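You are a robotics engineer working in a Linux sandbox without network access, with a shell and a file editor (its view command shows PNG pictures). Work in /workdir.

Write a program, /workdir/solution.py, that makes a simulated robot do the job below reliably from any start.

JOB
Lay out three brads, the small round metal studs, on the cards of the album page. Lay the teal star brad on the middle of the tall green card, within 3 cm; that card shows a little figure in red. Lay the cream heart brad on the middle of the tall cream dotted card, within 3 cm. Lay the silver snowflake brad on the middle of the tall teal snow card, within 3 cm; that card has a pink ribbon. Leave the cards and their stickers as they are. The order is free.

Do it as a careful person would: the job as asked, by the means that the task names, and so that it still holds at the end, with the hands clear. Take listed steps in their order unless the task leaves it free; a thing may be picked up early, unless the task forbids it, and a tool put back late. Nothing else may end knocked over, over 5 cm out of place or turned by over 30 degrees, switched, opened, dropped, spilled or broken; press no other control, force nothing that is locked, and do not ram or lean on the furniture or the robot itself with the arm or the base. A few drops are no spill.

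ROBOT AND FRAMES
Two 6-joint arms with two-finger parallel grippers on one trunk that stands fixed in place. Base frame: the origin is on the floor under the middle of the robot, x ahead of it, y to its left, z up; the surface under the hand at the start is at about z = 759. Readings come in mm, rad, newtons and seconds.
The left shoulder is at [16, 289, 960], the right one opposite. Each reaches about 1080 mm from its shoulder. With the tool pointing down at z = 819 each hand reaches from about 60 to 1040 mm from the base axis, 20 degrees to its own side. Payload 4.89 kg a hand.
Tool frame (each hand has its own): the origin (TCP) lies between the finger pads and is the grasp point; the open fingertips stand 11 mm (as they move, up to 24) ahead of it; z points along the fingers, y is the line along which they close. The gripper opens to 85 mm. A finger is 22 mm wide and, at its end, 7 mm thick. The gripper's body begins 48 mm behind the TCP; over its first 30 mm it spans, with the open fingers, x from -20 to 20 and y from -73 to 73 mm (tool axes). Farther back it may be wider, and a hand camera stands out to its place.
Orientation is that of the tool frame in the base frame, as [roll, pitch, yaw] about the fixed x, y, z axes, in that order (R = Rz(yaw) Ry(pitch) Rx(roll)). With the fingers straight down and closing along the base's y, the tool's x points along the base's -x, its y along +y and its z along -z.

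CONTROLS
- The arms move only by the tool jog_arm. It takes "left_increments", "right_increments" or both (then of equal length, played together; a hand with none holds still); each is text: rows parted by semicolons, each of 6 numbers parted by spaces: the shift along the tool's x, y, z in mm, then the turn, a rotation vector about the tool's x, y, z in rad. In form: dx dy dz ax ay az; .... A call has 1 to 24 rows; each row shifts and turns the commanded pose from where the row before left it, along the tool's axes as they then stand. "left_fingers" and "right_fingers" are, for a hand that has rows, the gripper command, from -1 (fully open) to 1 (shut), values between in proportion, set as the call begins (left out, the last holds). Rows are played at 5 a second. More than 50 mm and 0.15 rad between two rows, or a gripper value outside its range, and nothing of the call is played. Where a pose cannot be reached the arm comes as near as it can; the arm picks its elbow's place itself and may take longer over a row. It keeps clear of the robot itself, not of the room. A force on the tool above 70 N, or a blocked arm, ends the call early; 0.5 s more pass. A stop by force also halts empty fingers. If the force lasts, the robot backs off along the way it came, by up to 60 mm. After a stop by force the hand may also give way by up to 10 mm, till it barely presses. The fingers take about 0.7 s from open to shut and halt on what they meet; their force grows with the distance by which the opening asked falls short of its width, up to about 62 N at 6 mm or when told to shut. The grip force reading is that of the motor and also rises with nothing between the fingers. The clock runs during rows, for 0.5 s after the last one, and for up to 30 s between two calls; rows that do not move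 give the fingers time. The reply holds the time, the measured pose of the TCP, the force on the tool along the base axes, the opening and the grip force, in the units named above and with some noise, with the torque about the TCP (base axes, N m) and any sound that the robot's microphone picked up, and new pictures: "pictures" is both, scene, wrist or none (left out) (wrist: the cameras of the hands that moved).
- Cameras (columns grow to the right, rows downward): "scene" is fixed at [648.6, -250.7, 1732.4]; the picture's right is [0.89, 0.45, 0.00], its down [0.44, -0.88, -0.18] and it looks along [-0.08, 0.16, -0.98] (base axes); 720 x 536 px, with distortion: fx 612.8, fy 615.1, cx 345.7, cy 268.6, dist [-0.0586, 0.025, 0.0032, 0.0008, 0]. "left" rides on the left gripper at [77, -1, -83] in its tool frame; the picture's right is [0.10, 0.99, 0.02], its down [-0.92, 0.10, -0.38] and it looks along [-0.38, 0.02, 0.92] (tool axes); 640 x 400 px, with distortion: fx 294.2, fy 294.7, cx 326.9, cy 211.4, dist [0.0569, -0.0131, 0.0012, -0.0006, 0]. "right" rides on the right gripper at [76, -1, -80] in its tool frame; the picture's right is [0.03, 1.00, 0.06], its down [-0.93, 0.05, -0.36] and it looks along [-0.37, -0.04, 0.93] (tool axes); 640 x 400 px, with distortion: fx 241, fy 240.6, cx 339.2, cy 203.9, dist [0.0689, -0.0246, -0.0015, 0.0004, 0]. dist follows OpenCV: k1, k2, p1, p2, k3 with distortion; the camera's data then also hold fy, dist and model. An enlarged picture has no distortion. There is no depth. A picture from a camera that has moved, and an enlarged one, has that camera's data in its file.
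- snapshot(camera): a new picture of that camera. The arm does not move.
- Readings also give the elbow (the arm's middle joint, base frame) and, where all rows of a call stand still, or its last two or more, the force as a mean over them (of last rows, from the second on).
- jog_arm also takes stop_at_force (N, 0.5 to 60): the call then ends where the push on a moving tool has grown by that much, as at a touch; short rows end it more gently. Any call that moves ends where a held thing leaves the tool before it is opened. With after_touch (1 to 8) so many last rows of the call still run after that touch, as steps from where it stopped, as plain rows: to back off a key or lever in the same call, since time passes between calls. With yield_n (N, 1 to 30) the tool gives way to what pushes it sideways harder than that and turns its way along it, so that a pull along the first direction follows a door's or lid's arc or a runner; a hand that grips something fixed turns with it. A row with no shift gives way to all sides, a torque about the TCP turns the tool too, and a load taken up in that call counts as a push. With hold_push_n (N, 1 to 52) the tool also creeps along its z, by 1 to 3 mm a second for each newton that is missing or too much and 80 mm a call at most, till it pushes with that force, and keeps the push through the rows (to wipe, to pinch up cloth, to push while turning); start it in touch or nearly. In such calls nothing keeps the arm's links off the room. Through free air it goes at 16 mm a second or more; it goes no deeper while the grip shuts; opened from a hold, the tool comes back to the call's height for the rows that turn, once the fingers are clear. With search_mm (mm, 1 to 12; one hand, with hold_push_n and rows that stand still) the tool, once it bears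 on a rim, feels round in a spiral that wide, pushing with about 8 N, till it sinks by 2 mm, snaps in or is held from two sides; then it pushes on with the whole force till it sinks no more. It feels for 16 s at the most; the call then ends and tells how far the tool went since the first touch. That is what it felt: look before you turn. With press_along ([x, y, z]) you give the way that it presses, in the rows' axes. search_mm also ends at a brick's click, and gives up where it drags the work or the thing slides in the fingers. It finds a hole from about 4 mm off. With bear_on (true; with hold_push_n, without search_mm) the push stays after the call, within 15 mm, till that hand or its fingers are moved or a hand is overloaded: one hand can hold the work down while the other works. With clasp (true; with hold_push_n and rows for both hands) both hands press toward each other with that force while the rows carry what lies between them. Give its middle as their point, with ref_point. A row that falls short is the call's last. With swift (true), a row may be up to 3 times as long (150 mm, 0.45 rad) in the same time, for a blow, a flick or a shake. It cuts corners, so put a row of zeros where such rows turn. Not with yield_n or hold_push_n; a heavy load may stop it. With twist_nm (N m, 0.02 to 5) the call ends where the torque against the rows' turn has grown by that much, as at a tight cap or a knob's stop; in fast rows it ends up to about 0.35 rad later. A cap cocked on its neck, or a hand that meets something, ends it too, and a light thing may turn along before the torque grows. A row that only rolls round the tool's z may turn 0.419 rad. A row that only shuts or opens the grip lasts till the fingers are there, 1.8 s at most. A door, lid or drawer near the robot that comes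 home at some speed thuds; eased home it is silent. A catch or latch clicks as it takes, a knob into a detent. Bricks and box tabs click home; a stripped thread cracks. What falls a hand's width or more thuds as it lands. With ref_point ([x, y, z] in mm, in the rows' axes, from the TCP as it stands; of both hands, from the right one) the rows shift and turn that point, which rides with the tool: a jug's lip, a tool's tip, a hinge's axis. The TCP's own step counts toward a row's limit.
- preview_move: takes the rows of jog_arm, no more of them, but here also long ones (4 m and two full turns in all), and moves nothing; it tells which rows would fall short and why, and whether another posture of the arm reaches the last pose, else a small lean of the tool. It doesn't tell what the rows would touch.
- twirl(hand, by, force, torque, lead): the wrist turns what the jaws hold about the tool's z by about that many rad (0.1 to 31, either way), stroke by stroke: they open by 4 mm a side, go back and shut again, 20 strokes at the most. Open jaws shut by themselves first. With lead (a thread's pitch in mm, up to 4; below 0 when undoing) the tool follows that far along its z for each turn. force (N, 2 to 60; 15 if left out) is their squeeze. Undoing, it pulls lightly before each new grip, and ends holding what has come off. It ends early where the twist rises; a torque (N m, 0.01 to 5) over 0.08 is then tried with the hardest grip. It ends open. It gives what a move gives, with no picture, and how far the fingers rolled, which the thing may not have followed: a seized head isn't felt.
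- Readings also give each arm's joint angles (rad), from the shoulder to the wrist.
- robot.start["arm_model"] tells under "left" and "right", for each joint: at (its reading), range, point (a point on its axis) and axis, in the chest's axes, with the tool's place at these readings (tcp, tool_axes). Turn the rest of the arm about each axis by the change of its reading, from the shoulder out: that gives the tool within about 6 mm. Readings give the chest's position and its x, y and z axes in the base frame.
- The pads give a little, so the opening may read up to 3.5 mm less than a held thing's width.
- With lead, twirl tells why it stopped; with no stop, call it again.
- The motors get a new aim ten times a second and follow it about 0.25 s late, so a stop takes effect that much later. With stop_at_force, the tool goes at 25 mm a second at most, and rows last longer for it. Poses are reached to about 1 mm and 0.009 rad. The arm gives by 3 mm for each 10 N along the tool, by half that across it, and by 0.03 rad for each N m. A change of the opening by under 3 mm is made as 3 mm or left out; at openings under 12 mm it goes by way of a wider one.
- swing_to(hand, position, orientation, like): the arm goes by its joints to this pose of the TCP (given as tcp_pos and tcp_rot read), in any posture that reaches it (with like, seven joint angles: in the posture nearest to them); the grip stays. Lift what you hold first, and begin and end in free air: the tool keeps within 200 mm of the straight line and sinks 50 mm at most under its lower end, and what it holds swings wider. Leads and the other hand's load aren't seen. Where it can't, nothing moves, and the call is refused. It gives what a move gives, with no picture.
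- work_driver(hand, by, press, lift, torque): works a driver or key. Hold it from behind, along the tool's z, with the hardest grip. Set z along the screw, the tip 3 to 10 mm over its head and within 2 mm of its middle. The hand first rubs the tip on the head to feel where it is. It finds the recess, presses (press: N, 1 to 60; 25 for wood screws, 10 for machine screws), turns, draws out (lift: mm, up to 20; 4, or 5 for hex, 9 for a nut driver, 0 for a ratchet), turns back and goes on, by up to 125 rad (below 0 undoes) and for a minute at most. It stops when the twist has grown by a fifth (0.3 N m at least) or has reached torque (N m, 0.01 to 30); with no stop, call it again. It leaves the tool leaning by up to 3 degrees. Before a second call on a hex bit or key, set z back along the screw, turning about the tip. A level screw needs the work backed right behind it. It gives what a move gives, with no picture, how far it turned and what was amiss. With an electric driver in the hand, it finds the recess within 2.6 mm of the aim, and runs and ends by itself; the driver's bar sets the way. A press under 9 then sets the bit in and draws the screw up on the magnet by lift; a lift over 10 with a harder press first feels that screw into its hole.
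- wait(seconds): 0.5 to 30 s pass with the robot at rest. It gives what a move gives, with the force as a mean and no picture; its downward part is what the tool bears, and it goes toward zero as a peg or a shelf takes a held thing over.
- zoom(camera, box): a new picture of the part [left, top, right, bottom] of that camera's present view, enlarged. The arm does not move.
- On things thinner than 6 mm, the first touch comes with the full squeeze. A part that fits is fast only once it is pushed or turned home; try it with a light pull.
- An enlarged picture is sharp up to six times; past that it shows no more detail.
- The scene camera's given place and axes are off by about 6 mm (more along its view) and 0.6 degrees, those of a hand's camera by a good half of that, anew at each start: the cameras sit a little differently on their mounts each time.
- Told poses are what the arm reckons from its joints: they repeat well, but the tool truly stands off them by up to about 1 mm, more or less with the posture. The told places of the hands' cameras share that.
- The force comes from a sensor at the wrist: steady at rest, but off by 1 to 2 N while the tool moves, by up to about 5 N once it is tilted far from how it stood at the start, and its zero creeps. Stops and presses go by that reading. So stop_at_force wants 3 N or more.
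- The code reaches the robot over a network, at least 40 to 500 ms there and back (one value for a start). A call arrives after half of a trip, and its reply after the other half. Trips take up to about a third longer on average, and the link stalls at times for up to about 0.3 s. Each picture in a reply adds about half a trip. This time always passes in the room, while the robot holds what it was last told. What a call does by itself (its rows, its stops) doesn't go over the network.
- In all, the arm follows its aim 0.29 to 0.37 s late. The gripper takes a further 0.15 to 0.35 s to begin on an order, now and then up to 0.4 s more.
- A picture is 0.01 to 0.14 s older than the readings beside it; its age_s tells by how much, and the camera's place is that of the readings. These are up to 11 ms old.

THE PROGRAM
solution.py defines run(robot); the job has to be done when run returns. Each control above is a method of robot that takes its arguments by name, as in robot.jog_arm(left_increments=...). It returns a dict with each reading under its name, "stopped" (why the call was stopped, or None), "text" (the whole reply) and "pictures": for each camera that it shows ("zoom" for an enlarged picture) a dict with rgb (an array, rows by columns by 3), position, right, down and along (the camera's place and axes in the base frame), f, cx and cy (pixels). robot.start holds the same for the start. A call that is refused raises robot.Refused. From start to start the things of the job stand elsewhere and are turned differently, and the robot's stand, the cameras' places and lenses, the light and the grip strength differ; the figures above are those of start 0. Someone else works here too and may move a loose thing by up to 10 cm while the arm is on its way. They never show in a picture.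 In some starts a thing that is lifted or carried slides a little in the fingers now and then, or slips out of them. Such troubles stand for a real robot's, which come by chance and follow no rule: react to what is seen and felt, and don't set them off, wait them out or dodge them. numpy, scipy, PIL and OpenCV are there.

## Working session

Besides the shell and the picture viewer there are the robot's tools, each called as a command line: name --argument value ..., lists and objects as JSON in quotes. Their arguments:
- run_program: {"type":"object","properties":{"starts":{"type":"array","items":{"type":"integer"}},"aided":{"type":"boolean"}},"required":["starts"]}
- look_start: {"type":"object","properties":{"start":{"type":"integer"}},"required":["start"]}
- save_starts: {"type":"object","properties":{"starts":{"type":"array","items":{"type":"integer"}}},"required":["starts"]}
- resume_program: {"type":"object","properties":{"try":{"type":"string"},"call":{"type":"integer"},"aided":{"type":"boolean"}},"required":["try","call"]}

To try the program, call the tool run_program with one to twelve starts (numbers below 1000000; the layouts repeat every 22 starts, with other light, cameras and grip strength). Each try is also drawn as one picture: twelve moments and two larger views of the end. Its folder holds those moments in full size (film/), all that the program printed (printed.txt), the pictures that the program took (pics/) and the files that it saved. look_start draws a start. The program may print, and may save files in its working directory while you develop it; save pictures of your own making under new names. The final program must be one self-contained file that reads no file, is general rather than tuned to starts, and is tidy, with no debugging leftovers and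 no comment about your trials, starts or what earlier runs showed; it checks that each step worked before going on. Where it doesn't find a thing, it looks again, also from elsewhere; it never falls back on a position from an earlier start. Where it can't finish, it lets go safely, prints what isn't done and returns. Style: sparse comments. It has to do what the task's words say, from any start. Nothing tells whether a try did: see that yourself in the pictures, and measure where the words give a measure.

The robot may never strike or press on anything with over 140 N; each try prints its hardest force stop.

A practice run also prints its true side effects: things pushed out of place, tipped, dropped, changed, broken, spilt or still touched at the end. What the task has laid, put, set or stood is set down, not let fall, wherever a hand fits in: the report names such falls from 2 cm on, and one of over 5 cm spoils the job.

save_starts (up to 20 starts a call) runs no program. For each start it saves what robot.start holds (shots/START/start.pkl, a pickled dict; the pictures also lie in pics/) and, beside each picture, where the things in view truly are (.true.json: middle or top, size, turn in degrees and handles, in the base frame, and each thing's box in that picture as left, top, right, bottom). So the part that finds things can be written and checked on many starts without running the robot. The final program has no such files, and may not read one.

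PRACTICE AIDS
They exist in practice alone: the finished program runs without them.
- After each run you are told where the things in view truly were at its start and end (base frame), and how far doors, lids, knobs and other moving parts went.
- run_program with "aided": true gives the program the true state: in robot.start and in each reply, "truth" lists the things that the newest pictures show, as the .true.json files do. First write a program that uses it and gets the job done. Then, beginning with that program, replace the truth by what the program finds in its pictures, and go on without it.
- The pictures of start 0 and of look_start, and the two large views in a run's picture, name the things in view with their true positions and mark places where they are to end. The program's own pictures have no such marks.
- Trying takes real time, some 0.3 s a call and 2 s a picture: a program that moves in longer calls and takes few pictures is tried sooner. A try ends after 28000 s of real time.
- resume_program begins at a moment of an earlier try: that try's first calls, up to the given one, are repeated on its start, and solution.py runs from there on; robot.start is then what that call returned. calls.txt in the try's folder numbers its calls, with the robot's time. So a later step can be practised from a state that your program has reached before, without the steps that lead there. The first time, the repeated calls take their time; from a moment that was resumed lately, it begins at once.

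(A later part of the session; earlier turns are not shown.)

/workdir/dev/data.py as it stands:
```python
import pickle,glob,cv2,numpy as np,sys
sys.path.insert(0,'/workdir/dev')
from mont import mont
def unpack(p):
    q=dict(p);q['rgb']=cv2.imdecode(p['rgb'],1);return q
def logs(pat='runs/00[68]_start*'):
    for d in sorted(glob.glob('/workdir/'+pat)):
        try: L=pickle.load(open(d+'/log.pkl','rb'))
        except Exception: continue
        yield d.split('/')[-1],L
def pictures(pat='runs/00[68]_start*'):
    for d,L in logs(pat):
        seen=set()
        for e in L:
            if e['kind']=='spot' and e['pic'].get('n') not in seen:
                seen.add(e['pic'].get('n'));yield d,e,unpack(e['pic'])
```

```bash
cd /workdir && ls . dev runs | head -120 && cat dev/core.py
```

```text
.:
dev
pics
runs
shots
solution.py
start0

dev:
base.py
common.py
core.py
core_v1.py
core_v2.py
data.py
ed.py
lg.py
m1.png
m2.png
mont.py
pg.py
q.py
show.py
st.py
t_back.py
t_back2.py
t_cand.py
t_cards.py
t_new.py
t_pat.py
t_rel.py
t_rim.py
t_rim2.py
tail.py
v1.py
vision.py
x1.py
x2.py
x3.py

runs:
003_start0
004_start0
005_start4
006_start2
006_start4
006_start5
007_start4
008_start10
008_start17
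008_start19
008_start21
008_start4
008_start5
008_start6
008_start7
009_start10
009_start19
009_start21
009_start5
009_start6
010_start10
011_start10
012_start4
013_start21
014_start7
"""Lays the star, heart and snowflake brads on the middles of their cards."""
import cv2
import numpy as np
from scipy.spatial import cKDTree
from scipy.spatial.transform import Rotation

DOWN = np.diag([-1.0, 1.0, -1.0])
ROUGH_LEVEL = 759.0
TIP = 23.5                # fingertips ahead of the TCP when nearly shut
HIGH, LOW = 175.0, 18.0   # fingertips over the surface: above the bottles, and above the flat things
LEVEL_DOUBT = 22.0        # of a level that was only seen, not felt
PAD_CORNER = np.array([11.0, 0.0, TIP])
PICK_OPENING = 27.0
RIM_HEIGHT, RIM_RADII = 3.0, (7.5, 8.6)
EMBLEM_STEP = 0.3
MOST_YAW = 2.2
MARGIN = 35.0             # room wished for between the hand and tall things
ON_MIDDLE = 25.0
ROUNDS, PATIENCE = 4, 10

# The hand as balls in the tool frame: x, y, z, radius.
HAND = np.array([(0, 0, 0, 24), (0, 0, -120, 42), (0, 0, -170, 42), (82, 0, -100, 22), (-44, 0, -104, 30)]
                + [(0, side * y, z, r) for side in (-1, 1)
                   for y, z, r in ((18, 10, 14), (32, -34, 22), (42, -56, 22), (50, -74, 22))], float)


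class Trouble(Exception):
    """A step did not work; the cost tells how much that speaks against trying again."""

    def __init__(self, message, cost=1):
        super().__init__(message)
        self.cost = cost


def heading(angle):
    return np.stack([np.cos(angle), np.sin(angle)], -1)


def spin(angle):
    return Rotation.from_euler("z", angle).as_matrix()


def yaw_of(axes):
    turn = axes @ DOWN
    return np.arctan2(turn[1, 0] - turn[0, 1], turn[0, 0] + turn[1, 1])


def apart(a, b):
    return np.linalg.norm(np.subtract(a, b), axis=-1)


# ---------------------------------------------------------------- what the things look like

class Sketch:
    """A drawing in mm about a thing's middle, u to the right and v up."""

    def __init__(self, radius, step):
        self.step = step
        self.fine = step / 5
        size = 5 * (2 * int(np.ceil(radius / step)) + 1)
        self.rgba = np.zeros((size, size, 4), np.uint8)
        self.middle = (size - 1) / 2

    def polygon(self, colour, points):
        pixels = self.middle + np.asarray(points, float) * [1, -1] / self.fine
        cv2.fillPoly(self.rgba, [np.round(pixels * 16).astype(np.int32)], (*colour, 255), shift=4)

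    def box(self, colour, u0, v0, u1, v1):
        self.polygon(colour, [(u0, v0), (u1, v0), (u1, v1), (u0, v1)])

    def oval(self, colour, u, v, across, up=None):
        self.polygon(colour, heading(np.linspace(0, 2 * np.pi, 48)) * [across, up or across] + [u, v])

    def turned(self, turn):
        """The drawing's features and mask at the size of a top view."""
        warp = cv2.getRotationMatrix2D((self.middle, self.middle), np.degrees(turn), 1)
        image = cv2.warpAffine(self.rgba.astype(np.float32), warp, self.rgba.shape[:2])
        image = cv2.resize(image, None, fx=0.2, fy=0.2, interpolation=cv2.INTER_AREA)
        mask = (image[..., 3] > 250).astype(np.float32)
        image = cv2.GaussianBlur(image, (0, 0), 0.6)
        return features(255 * image[..., :3] / np.maximum(image[..., 3:], 1)), mask


def green_card():
    card = Sketch(90, 2.0)
    card.box((140, 175, 160), -49, -73, 49, 73)
    card.box((185, 185, 190), -49, -73, 49, -45.5)
    card.box((175, 75, 105), 15.5, -65.5, 44, -39)
    card.box((200, 200, 200), 27.5, -65.5, 29.5, -39)
    card.box((200, 200, 200), 15.5, -53.5, 44, -51.5)
    card.box((65, 130, 132), 17.5, -38.5, 35, -29)
    card.box((195, 205, 198), 19, -29, 31, -23)
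    card.box((45, 105, 135), 15, -23, 27.5, -14.5)
    card.box((200, 180, 185), 19, -14, 28.5, -7.5)
    card.oval((170, 165, 160), 24.5, 1, 4, 8)
    card.oval((188, 194, 184), -33, 53.5, 16, 18)
    card.oval((155, 188, 180), -14, 62, 12, 9)
    return card


def cream_card():
    card = Sketch(92, 2.0)
    card.box((192, 197, 190), -50, -74, 50, 74)
    for u, v in [(-9, 73), (-10, 65), (11, 65), (46, 70), (31, 58), (-47, 52), (-37, 38), (45, 29),
                 (-45, 23), (-48, 15), (47, -1), (-48, -15), (48, -19), (-39, -30), (41, -30),
                 (-46, -41), (37, -43), (48, -47), (-39, -50), (-22, -53), (-47, -60), (-34, -59),
                 (-37, -64), (-21, -69), (4, -66), (1, -72), (22, -62), (29, -69), (32, -72), (48, -64)]:
        card.oval((180, 177, 140), u, v, 2.7)
    card.box((188, 191, 172), -3, 11, 28, 18)
    card.box((188, 191, 172), 5, -13, 41, -4)
    card.box((105, 145, 135), -39, 66, -16, 74)
    card.box((200, 212, 205), -39, 54, -16, 65.5)
    return card


def teal_card():
    card = Sketch(90, 2.0)
    card.box((108, 172, 181), -49, -73, 49, 73)
    card.box((200, 115, 160), -46, 49, 48, 61.5)
    card.oval((200, 215, 215), 1, 57, 24, 15)
    card.box((205, 232, 221), 17, -68, 49, -40)
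    card.oval((150, 195, 200), -33, -56, 16, 17)
    card.oval((190, 145, 175), -40, -62, 9)
    return card


def emblem(ground):
    face = Sketch(12, EMBLEM_STEP)
    face.oval(ground, 0, 0, 12)
    return face


def star():
    face = emblem((75, 138, 145))
    face.polygon((195, 222, 218), np.tile([4.7, 1.9], 5)[:, None] * heading(np.arange(10) * np.pi / 5))
    return face


def heart():
    face = emblem((190, 192, 172))
    t = np.linspace(0, 2 * np.pi, 60)
    up = 13 * np.cos(t) - 5 * np.cos(2 * t) - 2 * np.cos(3 * t) - np.cos(4 * t)
    face.polygon((185, 68, 90), 0.21 * np.c_[16 * np.sin(t) ** 3, up + 1])
    return face


def snowflake():
    face = emblem((175, 184, 187))
    half = np.array([(0, 0.35), (2.8, 0.35), (4.2, 1.4), (4.7, 0.7), (5.5, 0.8), (5.9, 0.2)])
    for k in range(6):
        face.polygon((208, 226, 223), np.r_[half, half[::-1] * [1, -1]] @ spin(k * np.pi / 3)[:2, :2])
    return face


def prongs():
    back = emblem((200, 200, 200))
    back.box((120, 120, 120), -12, -1.2, 12, 1.2)
    return back


# ---------------------------------------------------------------- pictures

def project(picture, points):
    offset = np.asarray(points, float) - picture["position"]
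    depth = np.maximum(offset @ picture["along"], 1.0)
    x = np.clip(offset @ picture["right"] / depth, -1.7, 1.7)
    y = np.clip(offset @ picture["down"] / depth, -1.2, 1.2)
    if picture.get("dist") is not None:
        k1, k2, p1, p2, k3 = picture["dist"]
        r = x * x + y * y
        gain = 1 + r * (k1 + r * (k2 + r * k3))
        x, y = (x * gain + 2 * p1 * x * y + p2 * (r + 2 * x * x),
                y * gain + 2 * p2 * x * y + p1 * (r + 2 * y * y))
    return np.stack([picture["f"] * x + picture["cx"],
                     picture.get("fy", picture["f"]) * y + picture["cy"]], -1)


def features(rgb):
    """Log brightness and two log colour contrasts: light and colour cast only shift them."""
    r, g, b = np.moveaxis(np.log(np.maximum(rgb, 0).astype(np.float32) + 12), -1, 0)
    return np.dstack([(r + g + b) / 3, r - g, (r + g) / 2 - b])


class TopView:
    """A picture laid onto the level z about a point, with base x up and base y to the left."""

    def __init__(self, picture, xy, z, half, step):
        self.step, self.z, self.eye = step, z, np.asarray(picture["position"])
        count = np.round(np.broadcast_to(half, 2) / step).astype(int)
        self.corner = np.asarray(xy) + count * step
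        self.xy = self.place(np.moveaxis(np.indices(2 * count + 1), 0, -1))
        pixels = project(picture, np.dstack([self.xy, np.full(self.xy.shape[:2], z)])).astype(np.float32)
        rgb = np.asarray(picture["rgb"], np.float32)
        shrink = step * picture["f"] / np.linalg.norm(np.r_[xy, z] - picture["position"])
        if shrink > 1:
            rgb = cv2.GaussianBlur(rgb, (0, 0), 0.45 * shrink)
        self.rgb = cv2.remap(rgb, pixels, None, cv2.INTER_LINEAR, borderMode=cv2.BORDER_REPLICATE)
        self.seen = np.all((pixels >= 0) & (pixels <= [rgb.shape[1] - 1, rgb.shape[0] - 1]), -1)
        self.features = features(self.rgb)

    def place(self, cell):
        return self.corner - np.asarray(cell) * self.step

    def sample(self, image, xy):
        cells = ((self.corner - xy) / self.step).astype(np.float32)
        return cv2.remap(image, cells[..., 1], cells[..., 0], cv2.INTER_LINEAR, borderMode=cv2.BORDER_REPLICATE)

    def blank(self, points):
        """Smears the surroundings over what these points in the room hide."""
        scale = (self.eye[2] - self.z) / (self.eye[2] - points[:, 2:])
        clear = np.ones(self.seen.shape, np.float32)
        for row, column in (self.corner - self.eye[:2] - scale * (points[:, :2] - self.eye[:2])) / self.step:
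            cv2.circle(clear, (int(column), int(row)), int(14 / self.step), 0, -1)
        blurred = cv2.GaussianBlur(np.dstack([self.features * clear[..., None], clear]), (0, 0), 20 / self.step)
        self.features[clear == 0] = (blurred[..., :3] / np.maximum(blurred[..., 3:], 1e-9))[clear == 0]

    def match(self, sketch, turns):
        """How well at best, and where, a sketch correlates with the view."""
        weights = np.float32([0.25, 0.6, 1])
        image = (self.features - self.features.mean((0, 1))) * weights
        best = np.full(self.seen.shape, -1.0)
        for turn in turns:
            model, mask = sketch.turned(turn)
            mask /= mask.sum()
            model = (model - np.tensordot(mask, model, 2)) * weights
            spread = cv2.filter2D((image ** 2).sum(2), -1, mask) - (cv2.filter2D(image, -1, mask) ** 2).sum(2)
            own = (mask * (model ** 2).sum(2)).sum()
            score = sum(cv2.filter2D(image[..., c], -1, mask * model[..., c]) for c in range(3))
            score /= np.sqrt(own * (np.maximum(spread, 0) + 0.03 * own))
            score[cv2.filter2D(np.float32(self.seen), -1, mask) < 0.9] = -1
            best = np.maximum(best, score)
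        return best.max(), self.place(np.unravel_index(best.argmax(), best.shape))

    def roundness(self, radii):
        """How well edges of any contrast run along a circle round each cell, up to 1."""
        smooth = cv2.GaussianBlur(self.features, (0, 0), 0.7)
        slope = (cv2.Sobel(smooth, -1, 1, 0) + 1j * cv2.Sobel(smooth, -1, 0, 1)) / (8 * self.step)
        parts = [part(slope ** 2).sum(2) for part in (np.real, np.imag, np.abs)]
        cosine, sine, strength = (cv2.GaussianBlur(part, (0, 0), 1) for part in parts)
        cosine, sine = cosine / (strength + 0.04 ** 2), sine / (strength + 0.04 ** 2)
        count = int((max(radii) + 2) / self.step)
        y, x = np.mgrid[-count:count + 1, -count:count + 1] * self.step
        angle, scores = 2 * np.arctan2(y, x), []
        for radius in radii:
            ring = np.exp(-2 * (np.hypot(x, y) - radius) ** 2)
            ring /= ring.sum()
            scores.append(cv2.filter2D(cosine, -1, ring * np.cos(angle)) + cv2.filter2D(sine, -1, ring * np.sin(angle)))
        return np.max(scores, 0) * cv2.erode(np.uint8(self.seen), np.ones(x.shape), borderValue=0)


def local_contrast(image):
    """Fine light and dark patterns, evened out so that glare and shade count for little."""
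    detail = cv2.GaussianBlur(image[..., 0], (0, 0), 0.7) - cv2.GaussianBlur(image[..., 0], (0, 0), 4.7)
    return detail / np.sqrt(cv2.GaussianBlur(detail ** 2, (0, 0), 3.3) + 0.01 ** 2)


def middle_part(image, count):
    part = slice(len(image) // 2 - count, len(image) // 2 + count + 1)
    return image[part, part].copy()


class Card:
    def __init__(self, name, sketch, least_score):
        self.name, self.sketch, self.least_score = name, sketch, least_score

    def spot(self, picture, xy, level, half, in_the_way=None):
        view = TopView(picture, xy, level, half, self.sketch.step)
        if in_the_way is not None:
            view.blank(in_the_way)
        score, place = view.match(self.sketch, np.radians(np.arange(-30, 31, 3)))
        return place if score >= self.least_score else None


class Brad:
    FACE = np.float32(np.hypot(*np.mgrid[-18:19, -18:19]) <= 18.3)

    def __init__(self, name, sketch, symmetry, card=None, slack=12, least_rim=0.7):
        self.name, self.card, self.slack, self.least_rim = name, card, slack, least_rim
        turns = np.linspace(0, 2 * np.pi / symmetry, max(10, 32 // symmetry), endpoint=False)
        faces = [middle_part(local_contrast(sketch.turned(turn)[0]), 18) for turn in turns]
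        faces = [(face - np.average(face, weights=self.FACE)) * self.FACE for face in faces]
        self.faces = [face / np.linalg.norm(face) for face in faces]

    def likeness(self, picture, xy, level):
        """The best correlation of the emblem with what lies within 2 mm of a point."""
        view = TopView(picture, xy, level + RIM_HEIGHT, 12, EMBLEM_STEP)
        image = middle_part(local_contrast(view.features), 26)
        total, squares = (cv2.matchTemplate(image ** power, self.FACE, cv2.TM_CCORR) for power in (1, 2))
        spread = np.sqrt(np.maximum(squares - total ** 2 / self.FACE.sum(), 1))
        return max((cv2.matchTemplate(image, face, cv2.TM_CCORR) / spread).max() for face in self.faces)


def spot_brads(brads, picture, xy, level, half, expected=None):
    """Finds brads by their rims and tells them apart by their emblems.

    Glare can burn an emblem out: a crisp rim within its slack of xy then passes for the expected brad.
    """
    view = TopView(picture, xy, level + RIM_HEIGHT, half, 0.4)
    roundness = view.roundness(RIM_RADII)
    rims = roundness > min(brad.least_rim for brad in brads)
    rims &= roundness == cv2.dilate(roundness, np.ones((31, 31)))
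    sightings = []
    for place, crispness in zip(view.xy[rims], roundness[rims]):
        scores = [brad.likeness(picture, place, level) if crispness > brad.least_rim else 0 for brad in brads]
        if max(scores) > max(0.63, 1.31 - crispness):
            sightings.append((max(scores), brads[np.argmax(scores)], place))
        elif expected and crispness > expected.least_rim + 0.1 and apart(place, xy) < expected.slack:
            sightings.append((crispness - 1, expected, place))
    return {brad: place for _, brad, place in sorted(sightings, key=lambda sighting: sighting[0])}


def prong_direction(view, xy):
    """The line along which the two prongs stick out from under a brad's head."""
    angles = np.radians(np.arange(0, 360, 3))
    ring = view.sample(view.features, xy + np.arange(9.0, 12.1, 0.5)[:, None, None] * heading(angles))
    one, other = ring - np.roll(ring, 5, 1), ring - np.roll(ring, -5, 1)
    stands_out = np.sqrt(np.maximum((one * other).sum(2), 0)).mean(0)
< truncated lines 385-584 >
...y(self, working=None):
        for arm in self.arms:
            arm.rise(self.level + HIGH)
        for arm in self.arms:
            if arm is not working:
                arm.park(self.level + HIGH)

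    def nearest_arm(self, xy):
        return min(self.arms, key=lambda arm: apart(arm.base[:2], xy))

    def overlook(self, arm, xy):
        """The pose from which the hand's camera sees the table round a point."""
        way = xy - [220, 0] - arm.base[:2]
        place = arm.base[:2] + way * min(1, 760 / np.linalg.norm(way))
        return np.r_[place, self.level + 360], Rotation.from_euler("y", -0.2).as_matrix() @ DOWN

    def find_page(self):
        ahead = np.array([750.0, 0.0])
        for arm in (None, *self.arms):
            self.make_way(arm)
            if arm:
                arm.move(self.overlook(arm, ahead), opening=85)
            name = arm.name if arm else "scene"
            picture = self.robot.snapshot(camera=name)["pictures"][name]
            cards = [brad.card.spot(picture, ahead, self.level, (350, 500)) for brad in self.brads]
            cards = [xy for xy in cards if xy is not None]
            if len(cards) >= 2 and np.ptp(cards, axis=0).max() < 350:
                self.page = (np.min(cards, 0) + np.max(cards, 0)) / 2
                return
        raise Trouble("the album page is not to be seen", cost=5)

    def survey(self, arm):
        self.make_way(arm)
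        position, axes = self.overlook(arm, self.page)
        pictures = []
        for side in (-35, 0, 35):
            arm.move((position + [0, side, 0], axes), opening=85)
            pictures.append(self.robot.snapshot(camera=arm.name)["pictures"][arm.name])
        level, tall = relief(pictures, self.level)
        if self.doubt:
            self.level = level
        self.obstacles = Obstacles(tall, self.level)

    def hover(self, arm, xy, yaw=0.0):
        self.make_way(arm)
        arm.move(arm.aim(xy, self.level + HIGH + 20, yaw), opening=85)

    def scan(self, tiles, half):
        """Pictures of these places: by the scene camera, then by the hands' cameras from two sides."""
        self.make_way()
        for tile in tiles:
            yield self.zoom(None, tile, half), tile
        for yaw in (0.0, np.pi / 2):
            for tile in tiles:
                arm = self.nearest_arm(tile)
                self.hover(arm, tile, yaw * arm.side)
                yield self.zoom(arm, tile, half), tile

    def search_card(self, card):
        for picture, tile in self.scan(self.page + [(0, 0), (90, 110), (90, -110), (-90, 110), (-90, -110)], 180):
            xy = card.spot(picture, tile, self.level, 250)
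            if xy is not None:
                self.places[card] = xy
                return
        raise Trouble(f"the {card.name} is not to be seen", cost=5)

    def sight(self, picture, xy, half, expected=None):
        """The brads in a picture. Those that were not known yet are noted."""
        seen = spot_brads([*self.brads, self.face_down], picture, xy, self.level, half, expected)
        for brad in seen.keys() & self.brads:
            self.places.setdefault(brad, seen[brad])
        return seen

    def search_brad(self, brad):
        tiles = self.page + [(x, y) for x in (-210, -60, -360, 90) for y in (0, -150, 150, -300, 300)]
        seen = {}
        for picture, tile in self.scan(tiles, 115):
            seen.update(self.sight(picture, tile, 160))
            if brad in seen:
                return
        if self.face_down not in seen:
            raise Trouble(f"the {brad.name} is not to be seen", cost=5)
        self.places[self.face_down] = seen[self.face_down]

    def confirm_card(self, arm, card):
        """Finds a card again round where it was last seen, or forgets that place."""
        last = self.places.pop(card)
        brads = [np.r_[self.places[brad], self.level] for brad in self.brads if brad in self.places]
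        for half in (115, 210):
            picture = self.zoom(arm, last, half)
            xy = card.spot(picture, last, self.level, 1.2 * half, np.vstack([self.obstacles.points, *brads]))
            if xy is not None:
                self.places[card] = xy
                return xy
        raise Trouble(f"the {card.name} is not where it was")

    def confirm_brad(self, arm, brad):
        """Finds a brad again round where it was last seen, or forgets that place."""
        last, seen = self.places.pop(brad), {}
        for half in (50, 125):
            picture = self.zoom(arm, last, half)
            seen = {**self.sight(picture, last, 1.4 * half, brad), **seen}
            if brad in seen:
                self.places[brad] = seen[brad]
                return seen[brad], picture
        if self.face_down in seen:
            self.places[self.face_down] = seen[self.face_down]
            raise Trouble(f"the {brad.name} lies face down")
        raise Trouble(f"the {brad.name} is not where it was")

    def measure(self, arm, brad):
        """Looks at a brad from two opposite sides, so that the error of the camera's mount cancels."""
        for _ in range(3):
            over, looks = self.places[brad], []
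            for yaw in np.copysign(np.pi / 2, arm.yaw()) * np.array([1, -1]):
                arm.move(arm.aim(over, self.level + HIGH, yaw), opening=PICK_OPENING)
                xy, picture = self.confirm_brad(arm, brad)
                if apart(xy, over) > 30:
                    break
                looks.append((xy, TopView(picture, xy, self.level + RIM_HEIGHT, 40, 0.3)))
            else:
                (one, first), (other, view) = looks
                if apart(one, other) < 32:
                    self.places[brad] = middle = (one + other) / 2
                    view.features = (first.features + view.features) / 2
                    view.corner, view.xy = view.corner + middle - other, view.xy + middle - other
                    return middle, spin(-yaw)[:2, :2] @ (other - middle), view
        raise Trouble(f"the {brad.name} does not lie still")

    def best_yaw(self, arm, xy, drawback=lambda yaw: 0):
        """For reaching down: the hand clear of tall things and, where it must lean, both fingertips equally low."""
        lean, direction = arm.lean(xy, self.level)

        def room(yaw):
            return self.obstacles.room([arm.aim(xy, self.level + up, yaw) for up in (0, 20, 40, 70, 100, 130)])

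        def cost(yaw):
            uneven = PICK_OPENING * lean * np.sin(yaw - direction)
            return 12 * (1 - room(yaw) / MARGIN) ** 2 + uneven ** 2 + 0.1 * abs(yaw) + drawback(yaw)

        yaw = min(np.linspace(-MOST_YAW, MOST_YAW, 51), key=cost)
        if room(yaw) < 3:
            raise Trouble("the hand has no room to reach down", cost=3)
        return yaw

    def feel_ground(self, arm):
        arm.touch(arm.tip()[2] - self.level + self.doubt + 25)
        self.level, self.doubt = arm.tip()[2], 0.0

    def grip(self, arm, brad):
        arm.fingers(0)
        if not arm.holds_brad():
            raise Trouble(f"the fingers missed the {brad.name}", cost=2)

    def choose_grip(self, arm, brad, xy, view):
        """A yaw and a shift along the pads that have the prongs along them and the fingertips on bare ground."""
        line, clutter = prong_direction(view, xy), clutter_map(view, xy)
        lean, direction = arm.lean(xy, self.level)

        def cost(yaw, shift):
            askew = np.arcsin(np.sin(yaw - line)) ** 2 * (15 if brad is self.face_down else 1.5)
            lowered = lean * shift * np.cos(yaw - direction)
            covered = view.sample(clutter, footprint(xy + shift * heading(yaw), yaw)).mean()
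            return askew + 0.05 * abs(shift) - lowered + 4 * np.tanh(20 * covered)

        shifts = (0, -6, 6)
        yaw = self.best_yaw(arm, xy, lambda angle: min(cost(angle, shift) for shift in shifts))
        return yaw, min(shifts, key=lambda shift: cost(yaw, shift))

    def pick(self, arm, brad):
        """Grips a brad by its rim, and tells how far the pads' middle lies beyond it."""
        xy, camera_error, view = self.measure(arm, brad)
        yaw, shift = self.choose_grip(arm, brad, xy, view)
        heights = np.linspace(HIGH, LOW + self.doubt, 6)
        arm.move(*[arm.aim(xy + shift * heading(yaw), self.level + height, yaw) for height in heights])
        self.feel_ground(arm)
        arm.ease_up(1.6)
        seen, _ = self.confirm_brad(arm, brad)
        if apart(seen - spin(yaw)[:2, :2] @ camera_error, xy) > 8:
            raise Trouble(f"the {brad.name} has moved")
        self.grip(arm, brad)
        return shift

    def route(self, arm, xy, z, yaw):
        """A level arc round the tall things, else a way over them."""
        start, goal = np.r_[arm.tip()[:2], arm.yaw()], np.r_[xy, yaw]
        length = max(apart(start[:2], xy), 1)
        aside = spin(np.pi / 2)[:2, :2] @ (xy - start[:2]) / length

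        def arc(bulge, turn):
            t = np.linspace(0, np.pi, int((length + abs(bulge)) / 20) + 3)[1:, None]
            way = start + (goal - start) * (1 - np.cos(t)) / 2 + np.sin(t) * np.r_[bulge * aside, turn]
            poses = [arm.aim(point[:2], z, np.clip(point[2], -MOST_YAW, MOST_YAW)) for point in way]
            lean = max(np.arccos(-axes[2, 2].clip(-1, 1)) for _, axes in poses)
            return abs(bulge) + 40 * abs(turn) + 500 * lean - 20 * self.obstacles.room(poses), poses

        arcs = [arc(bulge, turn) for bulge in range(-200, 201, 20) for turn in (0, -0.7, 0.7, -1.4, 1.4)]
        _, poses = min(arcs, key=lambda option: option[0])
        if self.obstacles.room(poses) >= min(15, self.obstacles.room([arm.pose(), poses[-1]]) - 2):
            return poses
        return [arm.aim(point[:2], self.level + HIGH, point[2]) for point in (start, start, goal, goal)] + poses[-1:]

    def set_down(self, arm):
        if arm.tip()[2] > self.level + LOW + 5:
            arm.move(arm.aim(arm.tip()[:2], self.level + LOW, arm.yaw()), stride=12)
        arm.touch(LOW + 25)
        arm.ease_up(0.8)
        arm.fingers(max(PICK_OPENING, arm.read("opening") + 8))

    def bring(self, arm, brad, xy, yaw):
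        """Picks a brad up and sets it down elsewhere. It travels low, as a fall bends its prongs."""
        shift = self.pick(arm, brad)
        try:
            arm.move(arm.aim(arm.tip()[:2], self.level + LOW, arm.yaw()), stride=8)
            if arm.holds_brad():
                arm.move(*self.route(arm, xy + shift * heading(yaw), self.level + LOW, yaw), stride=20)
            if not arm.holds_brad():
                raise Trouble(f"the {brad.name} slipped")
            self.set_down(arm)
        finally:
            self.places[brad] = arm.tip()[:2]

    def turn_over(self, brad):
        """Takes a face-down brad to the bare table, tips it past upright there and lets it topple."""
        arm = self.nearest_arm(self.places[self.face_down])
        self.survey(arm)
        xy, yaw = self.page - [330, 0], arm.side * np.pi / 2

        def tilted(tilt, height, along=0.0):
            axes = Rotation.from_euler("x", -arm.side * tilt).as_matrix() @ spin(yaw) @ DOWN
            return np.r_[xy + [0, arm.side * along], self.level + height] - axes @ PAD_CORNER, axes

        if self.obstacles.room([tilted(-0.7, 0), tilted(1.0, 22), tilted(1.0, 22, 120)]) < 15:
            raise Trouble("there is no room to turn a brad over", cost=5)
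        self.bring(arm, self.face_down, xy, yaw)
        arm.move(tilted(0, 12), tilted(-0.7, 12))
        arm.touch(25)
        arm.ease_up(1.2)
        self.grip(arm, brad)
        self.places[brad] = self.places.pop(self.face_down) + [0, 40 * arm.side]
        arm.move(tilted(-0.7, 22), tilted(1.0, 22), stride=8)
        arm.move(tilted(1.0, 22, 120), stride=21, opening=PICK_OPENING + 15)
        arm.move(tilted(1.0, 70, 120), tilted(0, HIGH, 60))

    def lies_well(self, arm, brad):
        middle = self.confirm_card(arm, brad.card)
        xy, _ = self.confirm_brad(arm, brad)
        return apart(xy, middle) < ON_MIDDLE

    def lay(self, arm, brad):
        self.survey(arm)
        goal = self.confirm_card(arm, brad.card)
        self.bring(arm, brad, goal, self.best_yaw(arm, goal))
        arm.rise(self.level + HIGH + 20)
        if not self.lies_well(arm, brad):
            raise Trouble(f"the {brad.name} lies off the middle of its card", cost=2)

    def prepare(self, brad):
        """Finds a brad and its card, has the brad face up and tells the arm that reaches both most uprightly."""
        if self.page is None:
            self.find_page()
        if brad.card not in self.places:
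            self.search_card(brad.card)
        if brad not in self.places and self.face_down not in self.places:
            self.search_brad(brad)
        if brad not in self.places:
            self.turn_over(brad)
        start, goal = self.places[brad], self.places[brad.card]
        return min(self.arms, key=lambda arm: 4 * arm.lean(start, self.level + HIGH)[0]
                   + arm.lean(goal, self.level)[0] + apart(arm.base[:2], goal) / 1000)

    def settle(self, brad):
        """Sees that a brad lies in its place, and tells whether that took any work."""
        worked = False
        self.done.discard(brad)
        while brad not in self.done and self.patience[brad] > 0:
            try:
                arm = self.prepare(brad)
                near = apart(self.places[brad], self.places[brad.card]) < 60
                if near:
                    self.hover(arm, self.places[brad.card])
                if not (near and self.lies_well(arm, brad)):
                    worked = True
                    self.lay(arm, brad)
                self.done.add(brad)
            except (Trouble, self.robot.Refused) as trouble:
                print(f"{brad.name}: {trouble}")
                worked = True
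                self.patience[brad] -= getattr(trouble, "cost", 2)
                self.clear_hands()
        return worked

    def do(self):
        """Goes over the brads until all are found in place in one round."""
        for _ in range(ROUNDS):
            if not any([self.settle(brad) for brad in self.brads]):
                break
        self.clear_hands(park=True)

    def clear_hands(self, park=False):
        """Sets down whatever is held, opens and rises clear."""
        for arm in self.arms:
            try:
                if arm.read("grasp_force") > 10 and arm.read("opening") > 2:
                    self.set_down(arm)
                arm.rise(self.level + HIGH)
                if park:
                    arm.park(self.level + HIGH)
            except (Trouble, self.robot.Refused) as trouble:
                print(f"{arm.name} hand: {trouble}")


def run(robot):
    job = Job(robot)
    job.do()
    for brad in job.brads:
        if brad in job.done:
            print(f"The {brad.name} lies on the middle of the {brad.card.name}.")
        else:
            print(f"Not done: the {brad.name} was not seen lying on the middle of the {brad.card.name}.")
```

```bash
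cd /workdir && cat dev/tail.py dev/x3.py dev/lg.py dev/show.py dev/ed.py
```

```text
# ---- dev logging
import pickle as _pk
_LOG=[];_TXT=[];_R={}
def _say(*a): _TXT.append(' '.join(str(x) for x in a))
class _Proxy:
    def __init__(s,r): s._r=r;s.start=r.start;s.Refused=r.Refused;s.n=0;_R['truth']={t['name']:t for t in r.start.get('truth',[])}
    def __getattr__(s,k):
        f=getattr(s._r,k)
        def g(**kw):
            r=f(**kw);s.n+=1
            for t in r.get('truth',[]):
                o=_R['truth'].get(t['name'])
                if o and not any(w in t['name'] for w in ('prong','sliver','holly','sticker')) and (apart(o['centre'],t['centre'])>2.5 or abs(o.get('tilt',0)-t.get('tilt',0))>3): _say('   TRUTH',t['name'],t['centre'],t.get('yaw'),t.get('tilt'))
                _R['truth'][t['name']]=t
            for c,p in r['pictures'].items(): p['n']=s.n;p['cam']=kw.get('camera');p['file']='%03d_%s'%(s.n,c)
            if k=='jog_arm':
                h='left' if 'left_increments' in kw else 'right'
                snd=[l for l in r['text'].split('\n') if 'sound' in l or 'heard' in l]
                _say(s.n,r['t'],h,kw[h+'_increments'].count(';')+1,r[h+'_tcp_pos'],r[h+'_tcp_rot'],r[h+'_wrist_force'],r[h+'_opening'],r[h+'_grasp_force'],(r['stopped'] or '')[:70],*snd)
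            return r
        return g
_match=TopView.match
def _m(s,*a,**k):
    _R['f']=_match(s,*a,**k);return _R['f']
TopView.match=_m
def _err(name,xy):
    t=_R['truth'].get(name.replace('green card','green mouse card'))
    return '' if not t or xy is None else 'err %s'%np.round(xy-t['centre'][:2],1)
_cspot=Card.spot
def _cs(thing,picture,xy,level,half,in_the_way=None):
    res=_cspot(thing,picture,xy,level,half,in_the_way);f=_R['f']
    _say('  card',picture.get('n'),picture.get('cam'),thing.name,'%.2f'%f[0],np.round(f[1],1),_err(thing.name,f[1]))
    _LOG.append(dict(kind='spot',name=thing.name,pic=_pack(picture),xy=xy,level=level,half=half,way=in_the_way,truth=dict(_R['truth']),found=tuple(f)))
    return res
Card.spot=_cs
_sb=spot_brads
def spot_brads(brads,picture,xy,level,half,expected=None):
    res=_sb(brads,picture,xy,level,half,expected)
    _say('  brads',picture.get('n'),picture.get('cam'),expected and expected.name,*['| %s %.2f %s %s'%(b.name.split()[1],b.likeness(picture,p,level),np.round(p,1),_err(b.name,p)) for b,p in res.items()])
    _LOG.append(dict(kind='spot',name='brad',pic=_pack(picture),xy=xy,level=level,half=half,truth=dict(_R['truth'])))
    return res
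_by=Job.best_yaw
def _b(s,arm,xy,*a):
    y=_by(s,arm,xy,*a);_say('  yaw %.2f room %.0f lean %.2f'%(y,s.obstacles.room([arm.aim(xy,s.level+u,y) for u in (0,20,40,70,100,130)]),arm.lean(xy,s.level)[0]));return y
Job.best_yaw=_b
_cg=Job.choose_grip
def _c(s,*a):
    r=_cg(s,*a);_say('  grip %.0f shift %d'%(np.degrees(r[0])%180,r[1]));return r
Job.choose_grip=_c
_ro=Job.route
def _r(s,arm,xy,z,yaw):
    P=_ro(s,arm,xy,z,yaw);_say('  route n %d room %.0f top %.0f mid %s'%(len(P),s.obstacles.room(P),max(p[0][2] for p in P)-TIP-s.level,P[len(P)//2][0].round()));_LOG.append(dict(kind='route',poses=P,points=s.obstacles.points,truth=dict(_R['truth'])));return P
Job.route=_r
def _pack(p):
    if '_packed' not in p: p['_packed']={**p,'rgb':cv2.imencode('.png',p['rgb'])[1]}
    return p['_packed']
_relief=relief
def relief(pictures,level):
    _LOG.append(dict(kind='relief',pics=[_pack(p) for p in pictures],level=level,truth=dict(_R['truth'])))
    l,t=_relief(pictures,level);_say('  relief',round(l,1),len(t),t[:,2].max() if len(t) else 0);return l,t
_prong=prong_direction
def prong_direction(view,xy):
    a=_prong(view,xy)
    t=[t for k,t in _R['truth'].items() if k.endswith('brad') and apart(t['centre'][:2],xy)<15]
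    _say('  prong',np.round(xy,1),round(np.degrees(a)),*(['ERR',np.round(xy-t[0]['centre'][:2],1),round((np.degrees(a)-t[0]['yaw']+90)%180-90)] if t else []));return a
_run=run
def run(robot):
    try: _run(_Proxy(robot))
    finally:
        open('log.txt','w').write('\n'.join(_TXT)+'\n');_pk.dump(_LOG,open('log.pkl','wb'))


def run(robot):
    j=Job(robot);names=[b.name for b in j.brads]
    def T(tag,b,a):
        r=robot.snapshot(camera=a.name);t=_R['truth'][b.name]
        up=[(k[:12],v['foot_top_z'][1]-v['foot_top_z'][0]) for k,v in _R['truth'].items() if k.endswith('card') and v['foot_top_z'][1]-v['foot_top_z'][0]>1]
        print(tag,b.name.split()[1],t['centre'],t['tilt'],[v['now'] for k,v in _R['truth'].items() if k.startswith(b.name+' ')],a.read('opening'),up)
    cg=j.choose_grip
    for b in j.brads[:2]:
        for ask in (90,60):
          for tr in range(2):
            a=j.prepare(b);j.survey(a) if j.doubt else None
            j.choose_grip=lambda arm,brad,xy,view:((prong_direction(view,xy)+np.radians(ask)+np.pi/2)%np.pi-np.pi/2,6 if ask==60 else 0)
            try:
                j.pick(a,b);a.ease_up(10);T(f'askew {ask}',b,a);j.clear_hands();break
            except Trouble as t: print('TROUBLE',t);j.clear_hands()
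    j.choose_grip=cg
    for b in j.brads[:2]:
        a=j.prepare(b);goal=j.places[b.card]
        for k in range(6):
            try:
                a=j.prepare(b);j.pick(a,b);a.ease_up(17);T('held',b,a) if k else None
                a.move(*j.route(a,goal+[-30,10],j.level+LOW,k*0.6-1.5))
                p,R=a.pose();R=R@Rotation.from_euler('y',[0,.35,-.35][k%3]).as_matrix();a.move((p,R))
                a.move((p+[60,0,0],R),stride=12,opening=40);a.move(a.aim(p[:2],j.level+40,a.yaw()));a.rise(j.level+HIGH);T(f'dropped {k}',b,a)
            except Trouble as t: print('TROUBLE',t);T('   ',b,a);j.clear_hands()
import sys,re
L=open(f'/workdir/runs/{sys.argv[1]}/log.txt').read().split('\n');a,b=int(sys.argv[2]),int(sys.argv[3]);n=0
for l in L:
    m=re.match(r'(\d+) [\d.]+ (\w+) (\d+) (.*)',l)
    if m:
        n=int(m[1])
        if m[3]=='2':continue
        l=f'{n} {m[2][0]} {m[3]} '+re.sub(r'stopped in row (\d+) \(.*?\): the (\w+).*',r'STOP\1 \2',m[4]).replace(', ',' ')
    if a<=n<=b and not l.startswith('  relief'):print(l[:130])
# usage: show.py cols run:n,n run:n ...
from data import *
ims=[]
for a in sys.argv[2:]:
    r,ns=a.split(':');L=pickle.load(open(f'/workdir/runs/{r}/log.pkl','rb'))
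    P={}
    for e in L:
        for p in ([e['pic']] if 'pic' in e else e.get('pics',[])): P[p['n']]=p
    for n in ns.split(','):
        im=unpack(P[int(n)])['rgb'][...,::-1];im=cv2.resize(im,(520,int(520*im.shape[0]/im.shape[1])),interpolation=cv2.INTER_AREA)
        cv2.putText(im,f'{r} {n}',(3,14),0,0.5,(0,0,255));ims.append(im)
mont(ims,int(sys.argv[1]),'/tmp/a.png')
def edit(path,*pairs):
    s=open(path).read()
    for a,b in pairs:
        assert s.count(a)==1,(s.count(a),a)
        s=s.replace(a,b)
    open(path,'w').write(s)
```

```bash
cd /workdir && sed -n 290,520p dev/core.py
```

```text
        return max((cv2.matchTemplate(image, face, cv2.TM_CCORR) / spread).max() for face in self.faces)


def spot_brads(brads, picture, xy, level, half, expected=None):
    """Finds brads by their rims and tells them apart by their emblems.

    Glare can burn an emblem out: a crisp rim within its slack of xy then passes for the expected brad.
    """
    view = TopView(picture, xy, level + RIM_HEIGHT, half, 0.4)
    roundness = view.roundness(RIM_RADII)
    rims = roundness > min(brad.least_rim for brad in brads)
    rims &= roundness == cv2.dilate(roundness, np.ones((31, 31)))
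    sightings = []
    for place, crispness in zip(view.xy[rims], roundness[rims]):
        scores = [brad.likeness(picture, place, level) if crispness > brad.least_rim else 0 for brad in brads]
        if max(scores) > max(0.63, 1.31 - crispness):
            sightings.append((max(scores), brads[np.argmax(scores)], place))
        elif expected and crispness > expected.least_rim + 0.1 and apart(place, xy) < expected.slack:
            sightings.append((crispness - 1, expected, place))
    return {brad: place for _, brad, place in sorted(sightings, key=lambda sighting: sighting[0])}


def prong_direction(view, xy):
    """The line along which the two prongs stick out from under a brad's head."""
    angles = np.radians(np.arange(0, 360, 3))
    ring = view.sample(view.features, xy + np.arange(9.0, 12.1, 0.5)[:, None, None] * heading(angles))
    one, other = ring - np.roll(ring, 5, 1), ring - np.roll(ring, -5, 1)
    stands_out = np.sqrt(np.maximum((one * other).sum(2), 0)).mean(0)
    return angles[stands_out.reshape(2, -1).sum(0).argmax()]


def clutter_map(view, xy):
    """Marks what differs from the ground round a brad, and so may stand higher."""
    distance = apart(view.xy, xy)
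    ground = np.median(view.features[(distance > 14) & (distance < 22)], 0)
    odd = (apart(view.features * [0.5, 1, 1], ground * [0.5, 1, 1]) > 0.15) & (distance > 14)
    return cv2.morphologyEx(np.float32(odd), cv2.MORPH_OPEN, np.ones((5, 5)))


def footprint(xy, yaw):
    """Points under the two fingertips."""
    across = np.arange(9.0, PICK_OPENING / 2 + 10)
    return xy + np.stack(np.meshgrid(np.arange(-13.0, 14), np.r_[across, -across]), -1) @ spin(yaw)[:2, :2].T


def relief(pictures, level):
    """The surface's level and the tall things on it, from three pictures taken along y."""
    step, reach = 1.5, 32
    eye = pictures[1]["position"]
    views = [TopView(p, eye[:2] + [150, 0], level, (240, 520), step) for p in pictures]
    images = [v.features - cv2.GaussianBlur(v.features, (0, 0), 12) for v in views]
    coded = [np.uint8(np.clip(128 + 160 * image, 0, 255)) for image in images]
    matcher = cv2.StereoSGBM_create(-6, reach, 5, P1=600, P2=2400, disp12MaxDiff=1, uniquenessRatio=10,
                                    speckleWindowSize=40, speckleRange=1, mode=cv2.STEREO_SGBM_MODE_HH)
    heights, good = [], views[1].seen.copy()
    for k, way in ((0, 1), (2, -1)):
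        shift = matcher.compute(coded[1][:, ::way].copy(), coded[k][:, ::way].copy())[:, ::way] / 16
        good &= (shift >= -6) & views[k].seen
        base = abs(pictures[k]["position"][1] - eye[1])
        heights.append((eye[2] - level) * shift * step / (base + shift * step))
    good &= cv2.erode(np.uint8(views[0].seen & views[2].seen), np.ones((9, 9))) > 0
    good &= np.abs(heights[0] - heights[1]) < 15
    edges = np.linalg.norm(cv2.Sobel(cv2.GaussianBlur(images[1], (0, 0), 1), -1, 1, 0) / 8, axis=2)
    good &= edges > 0.02
    if good.sum() < 1000:
        raise Trouble("the hand's camera shows too little of the table")
    height = np.mean(heights, 0)[good]
    flat = np.median(height[np.abs(height - np.median(height)) < 12])
    xy = eye[:2] + (views[1].xy[good] - eye[:2]) * (1 - height / (eye[2] - level))[:, None]
    tall = np.c_[xy, height - flat][height - flat > 22]
    tall = tall[cKDTree(tall).query_ball_point(tall, 9, return_length=True) >= 10]
    return level + flat, tall


class Obstacles:
    """Tall things, each point of them standing on the surface as a column."""

    def __init__(self, tall, level):
        columns = [np.c_[tall[:, :2], level + tall[:, 2] * share] for share in np.linspace(0.1, 1, 10)]
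        self.points = np.unique(np.round(np.vstack(columns) / 4), axis=0) * 4
        self.tree = cKDTree(self.points)

    def room(self, poses):
        balls = np.array([position + HAND[:, :3] @ axes.T for position, axes in poses])
        gaps = self.tree.query(balls, distance_upper_bound=MARGIN + HAND[:, 3].max())[0] - HAND[:, 3]
        return min(gaps.min(), MARGIN)


# ---------------------------------------------------------------- the arms

class Arm:
    SIDE_OFFSET, WRIST_LINK, WRIST_TO_TIP, STRETCH = 133.0, 100.0, 242.0 + TIP, 806.0
    STILL = [0.0] * 6

    def __init__(self, robot, name):
        self.robot, self.name = robot, name
        self.side = 1 if name == "left" else -1
        self.state = robot.start
        self.base = np.add(robot.start["arm_model"][name]["point"][0], robot.start["chest position"])
        self.start_pose = self.pose()

    def read(self, key):
        return self.state[f"{self.name}_{key}"]

    def pose(self):
        return np.array(self.read("tcp_pos")), Rotation.from_euler("xyz", self.read("tcp_rot")).as_matrix()

    def tip(self):
        position, axes = self.pose()
        return position + TIP * axes[:, 2]

    def yaw(self):
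        return yaw_of(self.pose()[1])

    def holds_brad(self):
        return 12 < self.read("opening") < 22 and self.read("grasp_force") > 10

    def camera(self):
        data = dict(self.robot.start["pictures"][self.name])
        position, axes = self.pose()
        turn = axes @ self.start_pose[1].T
        data["position"] = position + turn @ (data["position"] - self.start_pose[0])
        data.update({key: turn @ data[key] for key in ("right", "down", "along")})
        return data

    def lean(self, xy, z):
        """The least lean, and its direction, with which the fingertips reach a point."""
        way = np.subtract(xy, self.base[:2])
        out = np.sqrt(max(way @ way - self.SIDE_OFFSET ** 2, 1))
        leans = np.linspace(0, 0.9, 181)
        back = self.WRIST_TO_TIP * np.sin(leans) + self.WRIST_LINK * np.cos(leans)
        up = self.WRIST_TO_TIP * np.cos(leans) - self.WRIST_LINK * np.sin(leans)
        stretch = np.maximum(np.hypot(out - back, z - self.base[2] + up), self.STRETCH)
        return leans[stretch.argmin()], np.arctan2(way[1], way[0]) + self.side * np.arctan2(self.SIDE_OFFSET, out)

    def aim(self, xy, z, yaw):
        """The tool pose that has the fingertips at a point."""
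        lean, direction = self.lean(xy, z)
        axes = Rotation.from_rotvec(lean * np.r_[heading(direction - np.pi / 2), 0]).as_matrix() @ spin(yaw) @ DOWN
        return np.r_[xy, z] - TIP * axes[:, 2], axes

    def jog(self, rows, opening=None, **options):
        options[f"{self.name}_increments"] = "; ".join(" ".join(f"{v:.4f}" for v in row) for row in rows)
        if opening is not None:
            options[f"{self.name}_fingers"] = float(1 - opening / 42.5)
        self.state = self.robot.jog_arm(**options)
        return self.state["stopped"]

    def move(self, *poses, stride=40.0, opening=None):
        """Goes straight from pose to pose. The yaw never wraps round, as the wrist cannot."""
        rows = []
        position, axes = self.pose()
        for goal, goal_axes in poses:
            ends = [np.r_[Rotation.from_matrix(a @ DOWN @ spin(-yaw_of(a))).as_rotvec()[:2], yaw_of(a)]
                    for a in (axes, goal_axes)]
            count = int(max(apart(goal, position) / stride, apart(*ends) / 0.13)) + 1
            for *lean, yaw in np.linspace(*ends, count + 1)[1:]:
                after = Rotation.from_rotvec([*lean, 0]).as_matrix() @ spin(yaw) @ DOWN
                turn = Rotation.from_matrix(axes.T @ after).as_rotvec()
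                rows.append(np.r_[axes.T @ (goal - position) / count, turn])
                axes = after
            position = goal
        rows.append(self.STILL)
        for first in range(0, len(rows), 24):
            stopped = self.jog(rows[first:first + 24], opening)
            if stopped:
                raise Trouble(stopped)
        if apart(self.pose()[0], position) > 6:
            raise Trouble(f"the {self.name} arm fell short")

    def touch(self, depth):
        """Sinks until the hand bears lightly on something; a second push confirms it."""
        floor = self.tip()[2] - depth
        while self.tip()[2] > floor + 1:
            before = self.tip()[2]
            row = np.r_[-2.0 * self.pose()[1][2], 0, 0, 0]
            if not self.jog([row] * int(np.clip((before - floor) / 2, 3, 24)), stop_at_force=4):
                break
            if before - self.tip()[2] < 1.2:
                return
        raise Trouble("the hand felt no surface")

    def ease_up(self, distance):
        self.jog([np.r_[distance * self.pose()[1][2], 0, 0, 0]])

    def fingers(self, opening):
        self.jog([self.STILL] * 4, opening)

    def rise(self, z):
        if self.tip()[2] < z - 5:
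            self.move(*[self.aim(self.tip()[:2], h, self.yaw()) for h in np.linspace(self.tip()[2], z, 6)[1:]])

    def park(self, z):
        self.rise(z)
        place = (320.0, 320.0 * self.side)
        if apart(self.tip()[:2], place) > 10:
            self.move(self.aim(place, z + 80, 0.0))


# ---------------------------------------------------------------- the job

class Job:
    def __init__(self, robot):
        self.robot = robot
        self.arms = [Arm(robot, "left"), Arm(robot, "right")]
        self.brads = [
            Brad("teal star brad", star(), 5, Card("green card", green_card(), 0.7)),
            Brad("cream heart brad", heart(), 1, Card("cream dotted card", cream_card(), 0.5)),
            Brad("silver snowflake brad", snowflake(), 6, Card("teal snow card", teal_card(), 0.7), slack=40)]
        self.face_down = Brad("face-down brad", prongs(), 2, least_rim=0.43)
        self.level, self.doubt = ROUGH_LEVEL, LEVEL_DOUBT
        self.page = None
        self.places = {}
        self.obstacles = Obstacles(np.zeros((0, 3)), self.level)
        self.patience = dict.fromkeys(self.brads, PATIENCE)
        self.done = set()

    def zoom(self, arm, xy, half):
        """An enlarged picture round a point of the surface, by an arm's camera or else the scene's."""
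        camera = arm.camera() if arm else self.robot.start["pictures"]["scene"]
        size = np.array(camera["rgb"].shape[1::-1])
        pixels = project(camera, np.c_[xy + half * heading(np.arange(16) * np.pi / 8), np.full(16, self.level)])
        low = np.clip(pixels.min(0), 0, size - 40)
        high = np.clip(pixels.max(0), low + 40, size)
        reply = self.robot.zoom(camera=arm.name if arm else "scene", box=[int(v) for v in (*low, *high)])
        return reply["pictures"]["zoom"]

    def make_way(self, working=None):
        for arm in self.arms:
            arm.rise(self.level + HIGH)
        for arm in self.arms:
```

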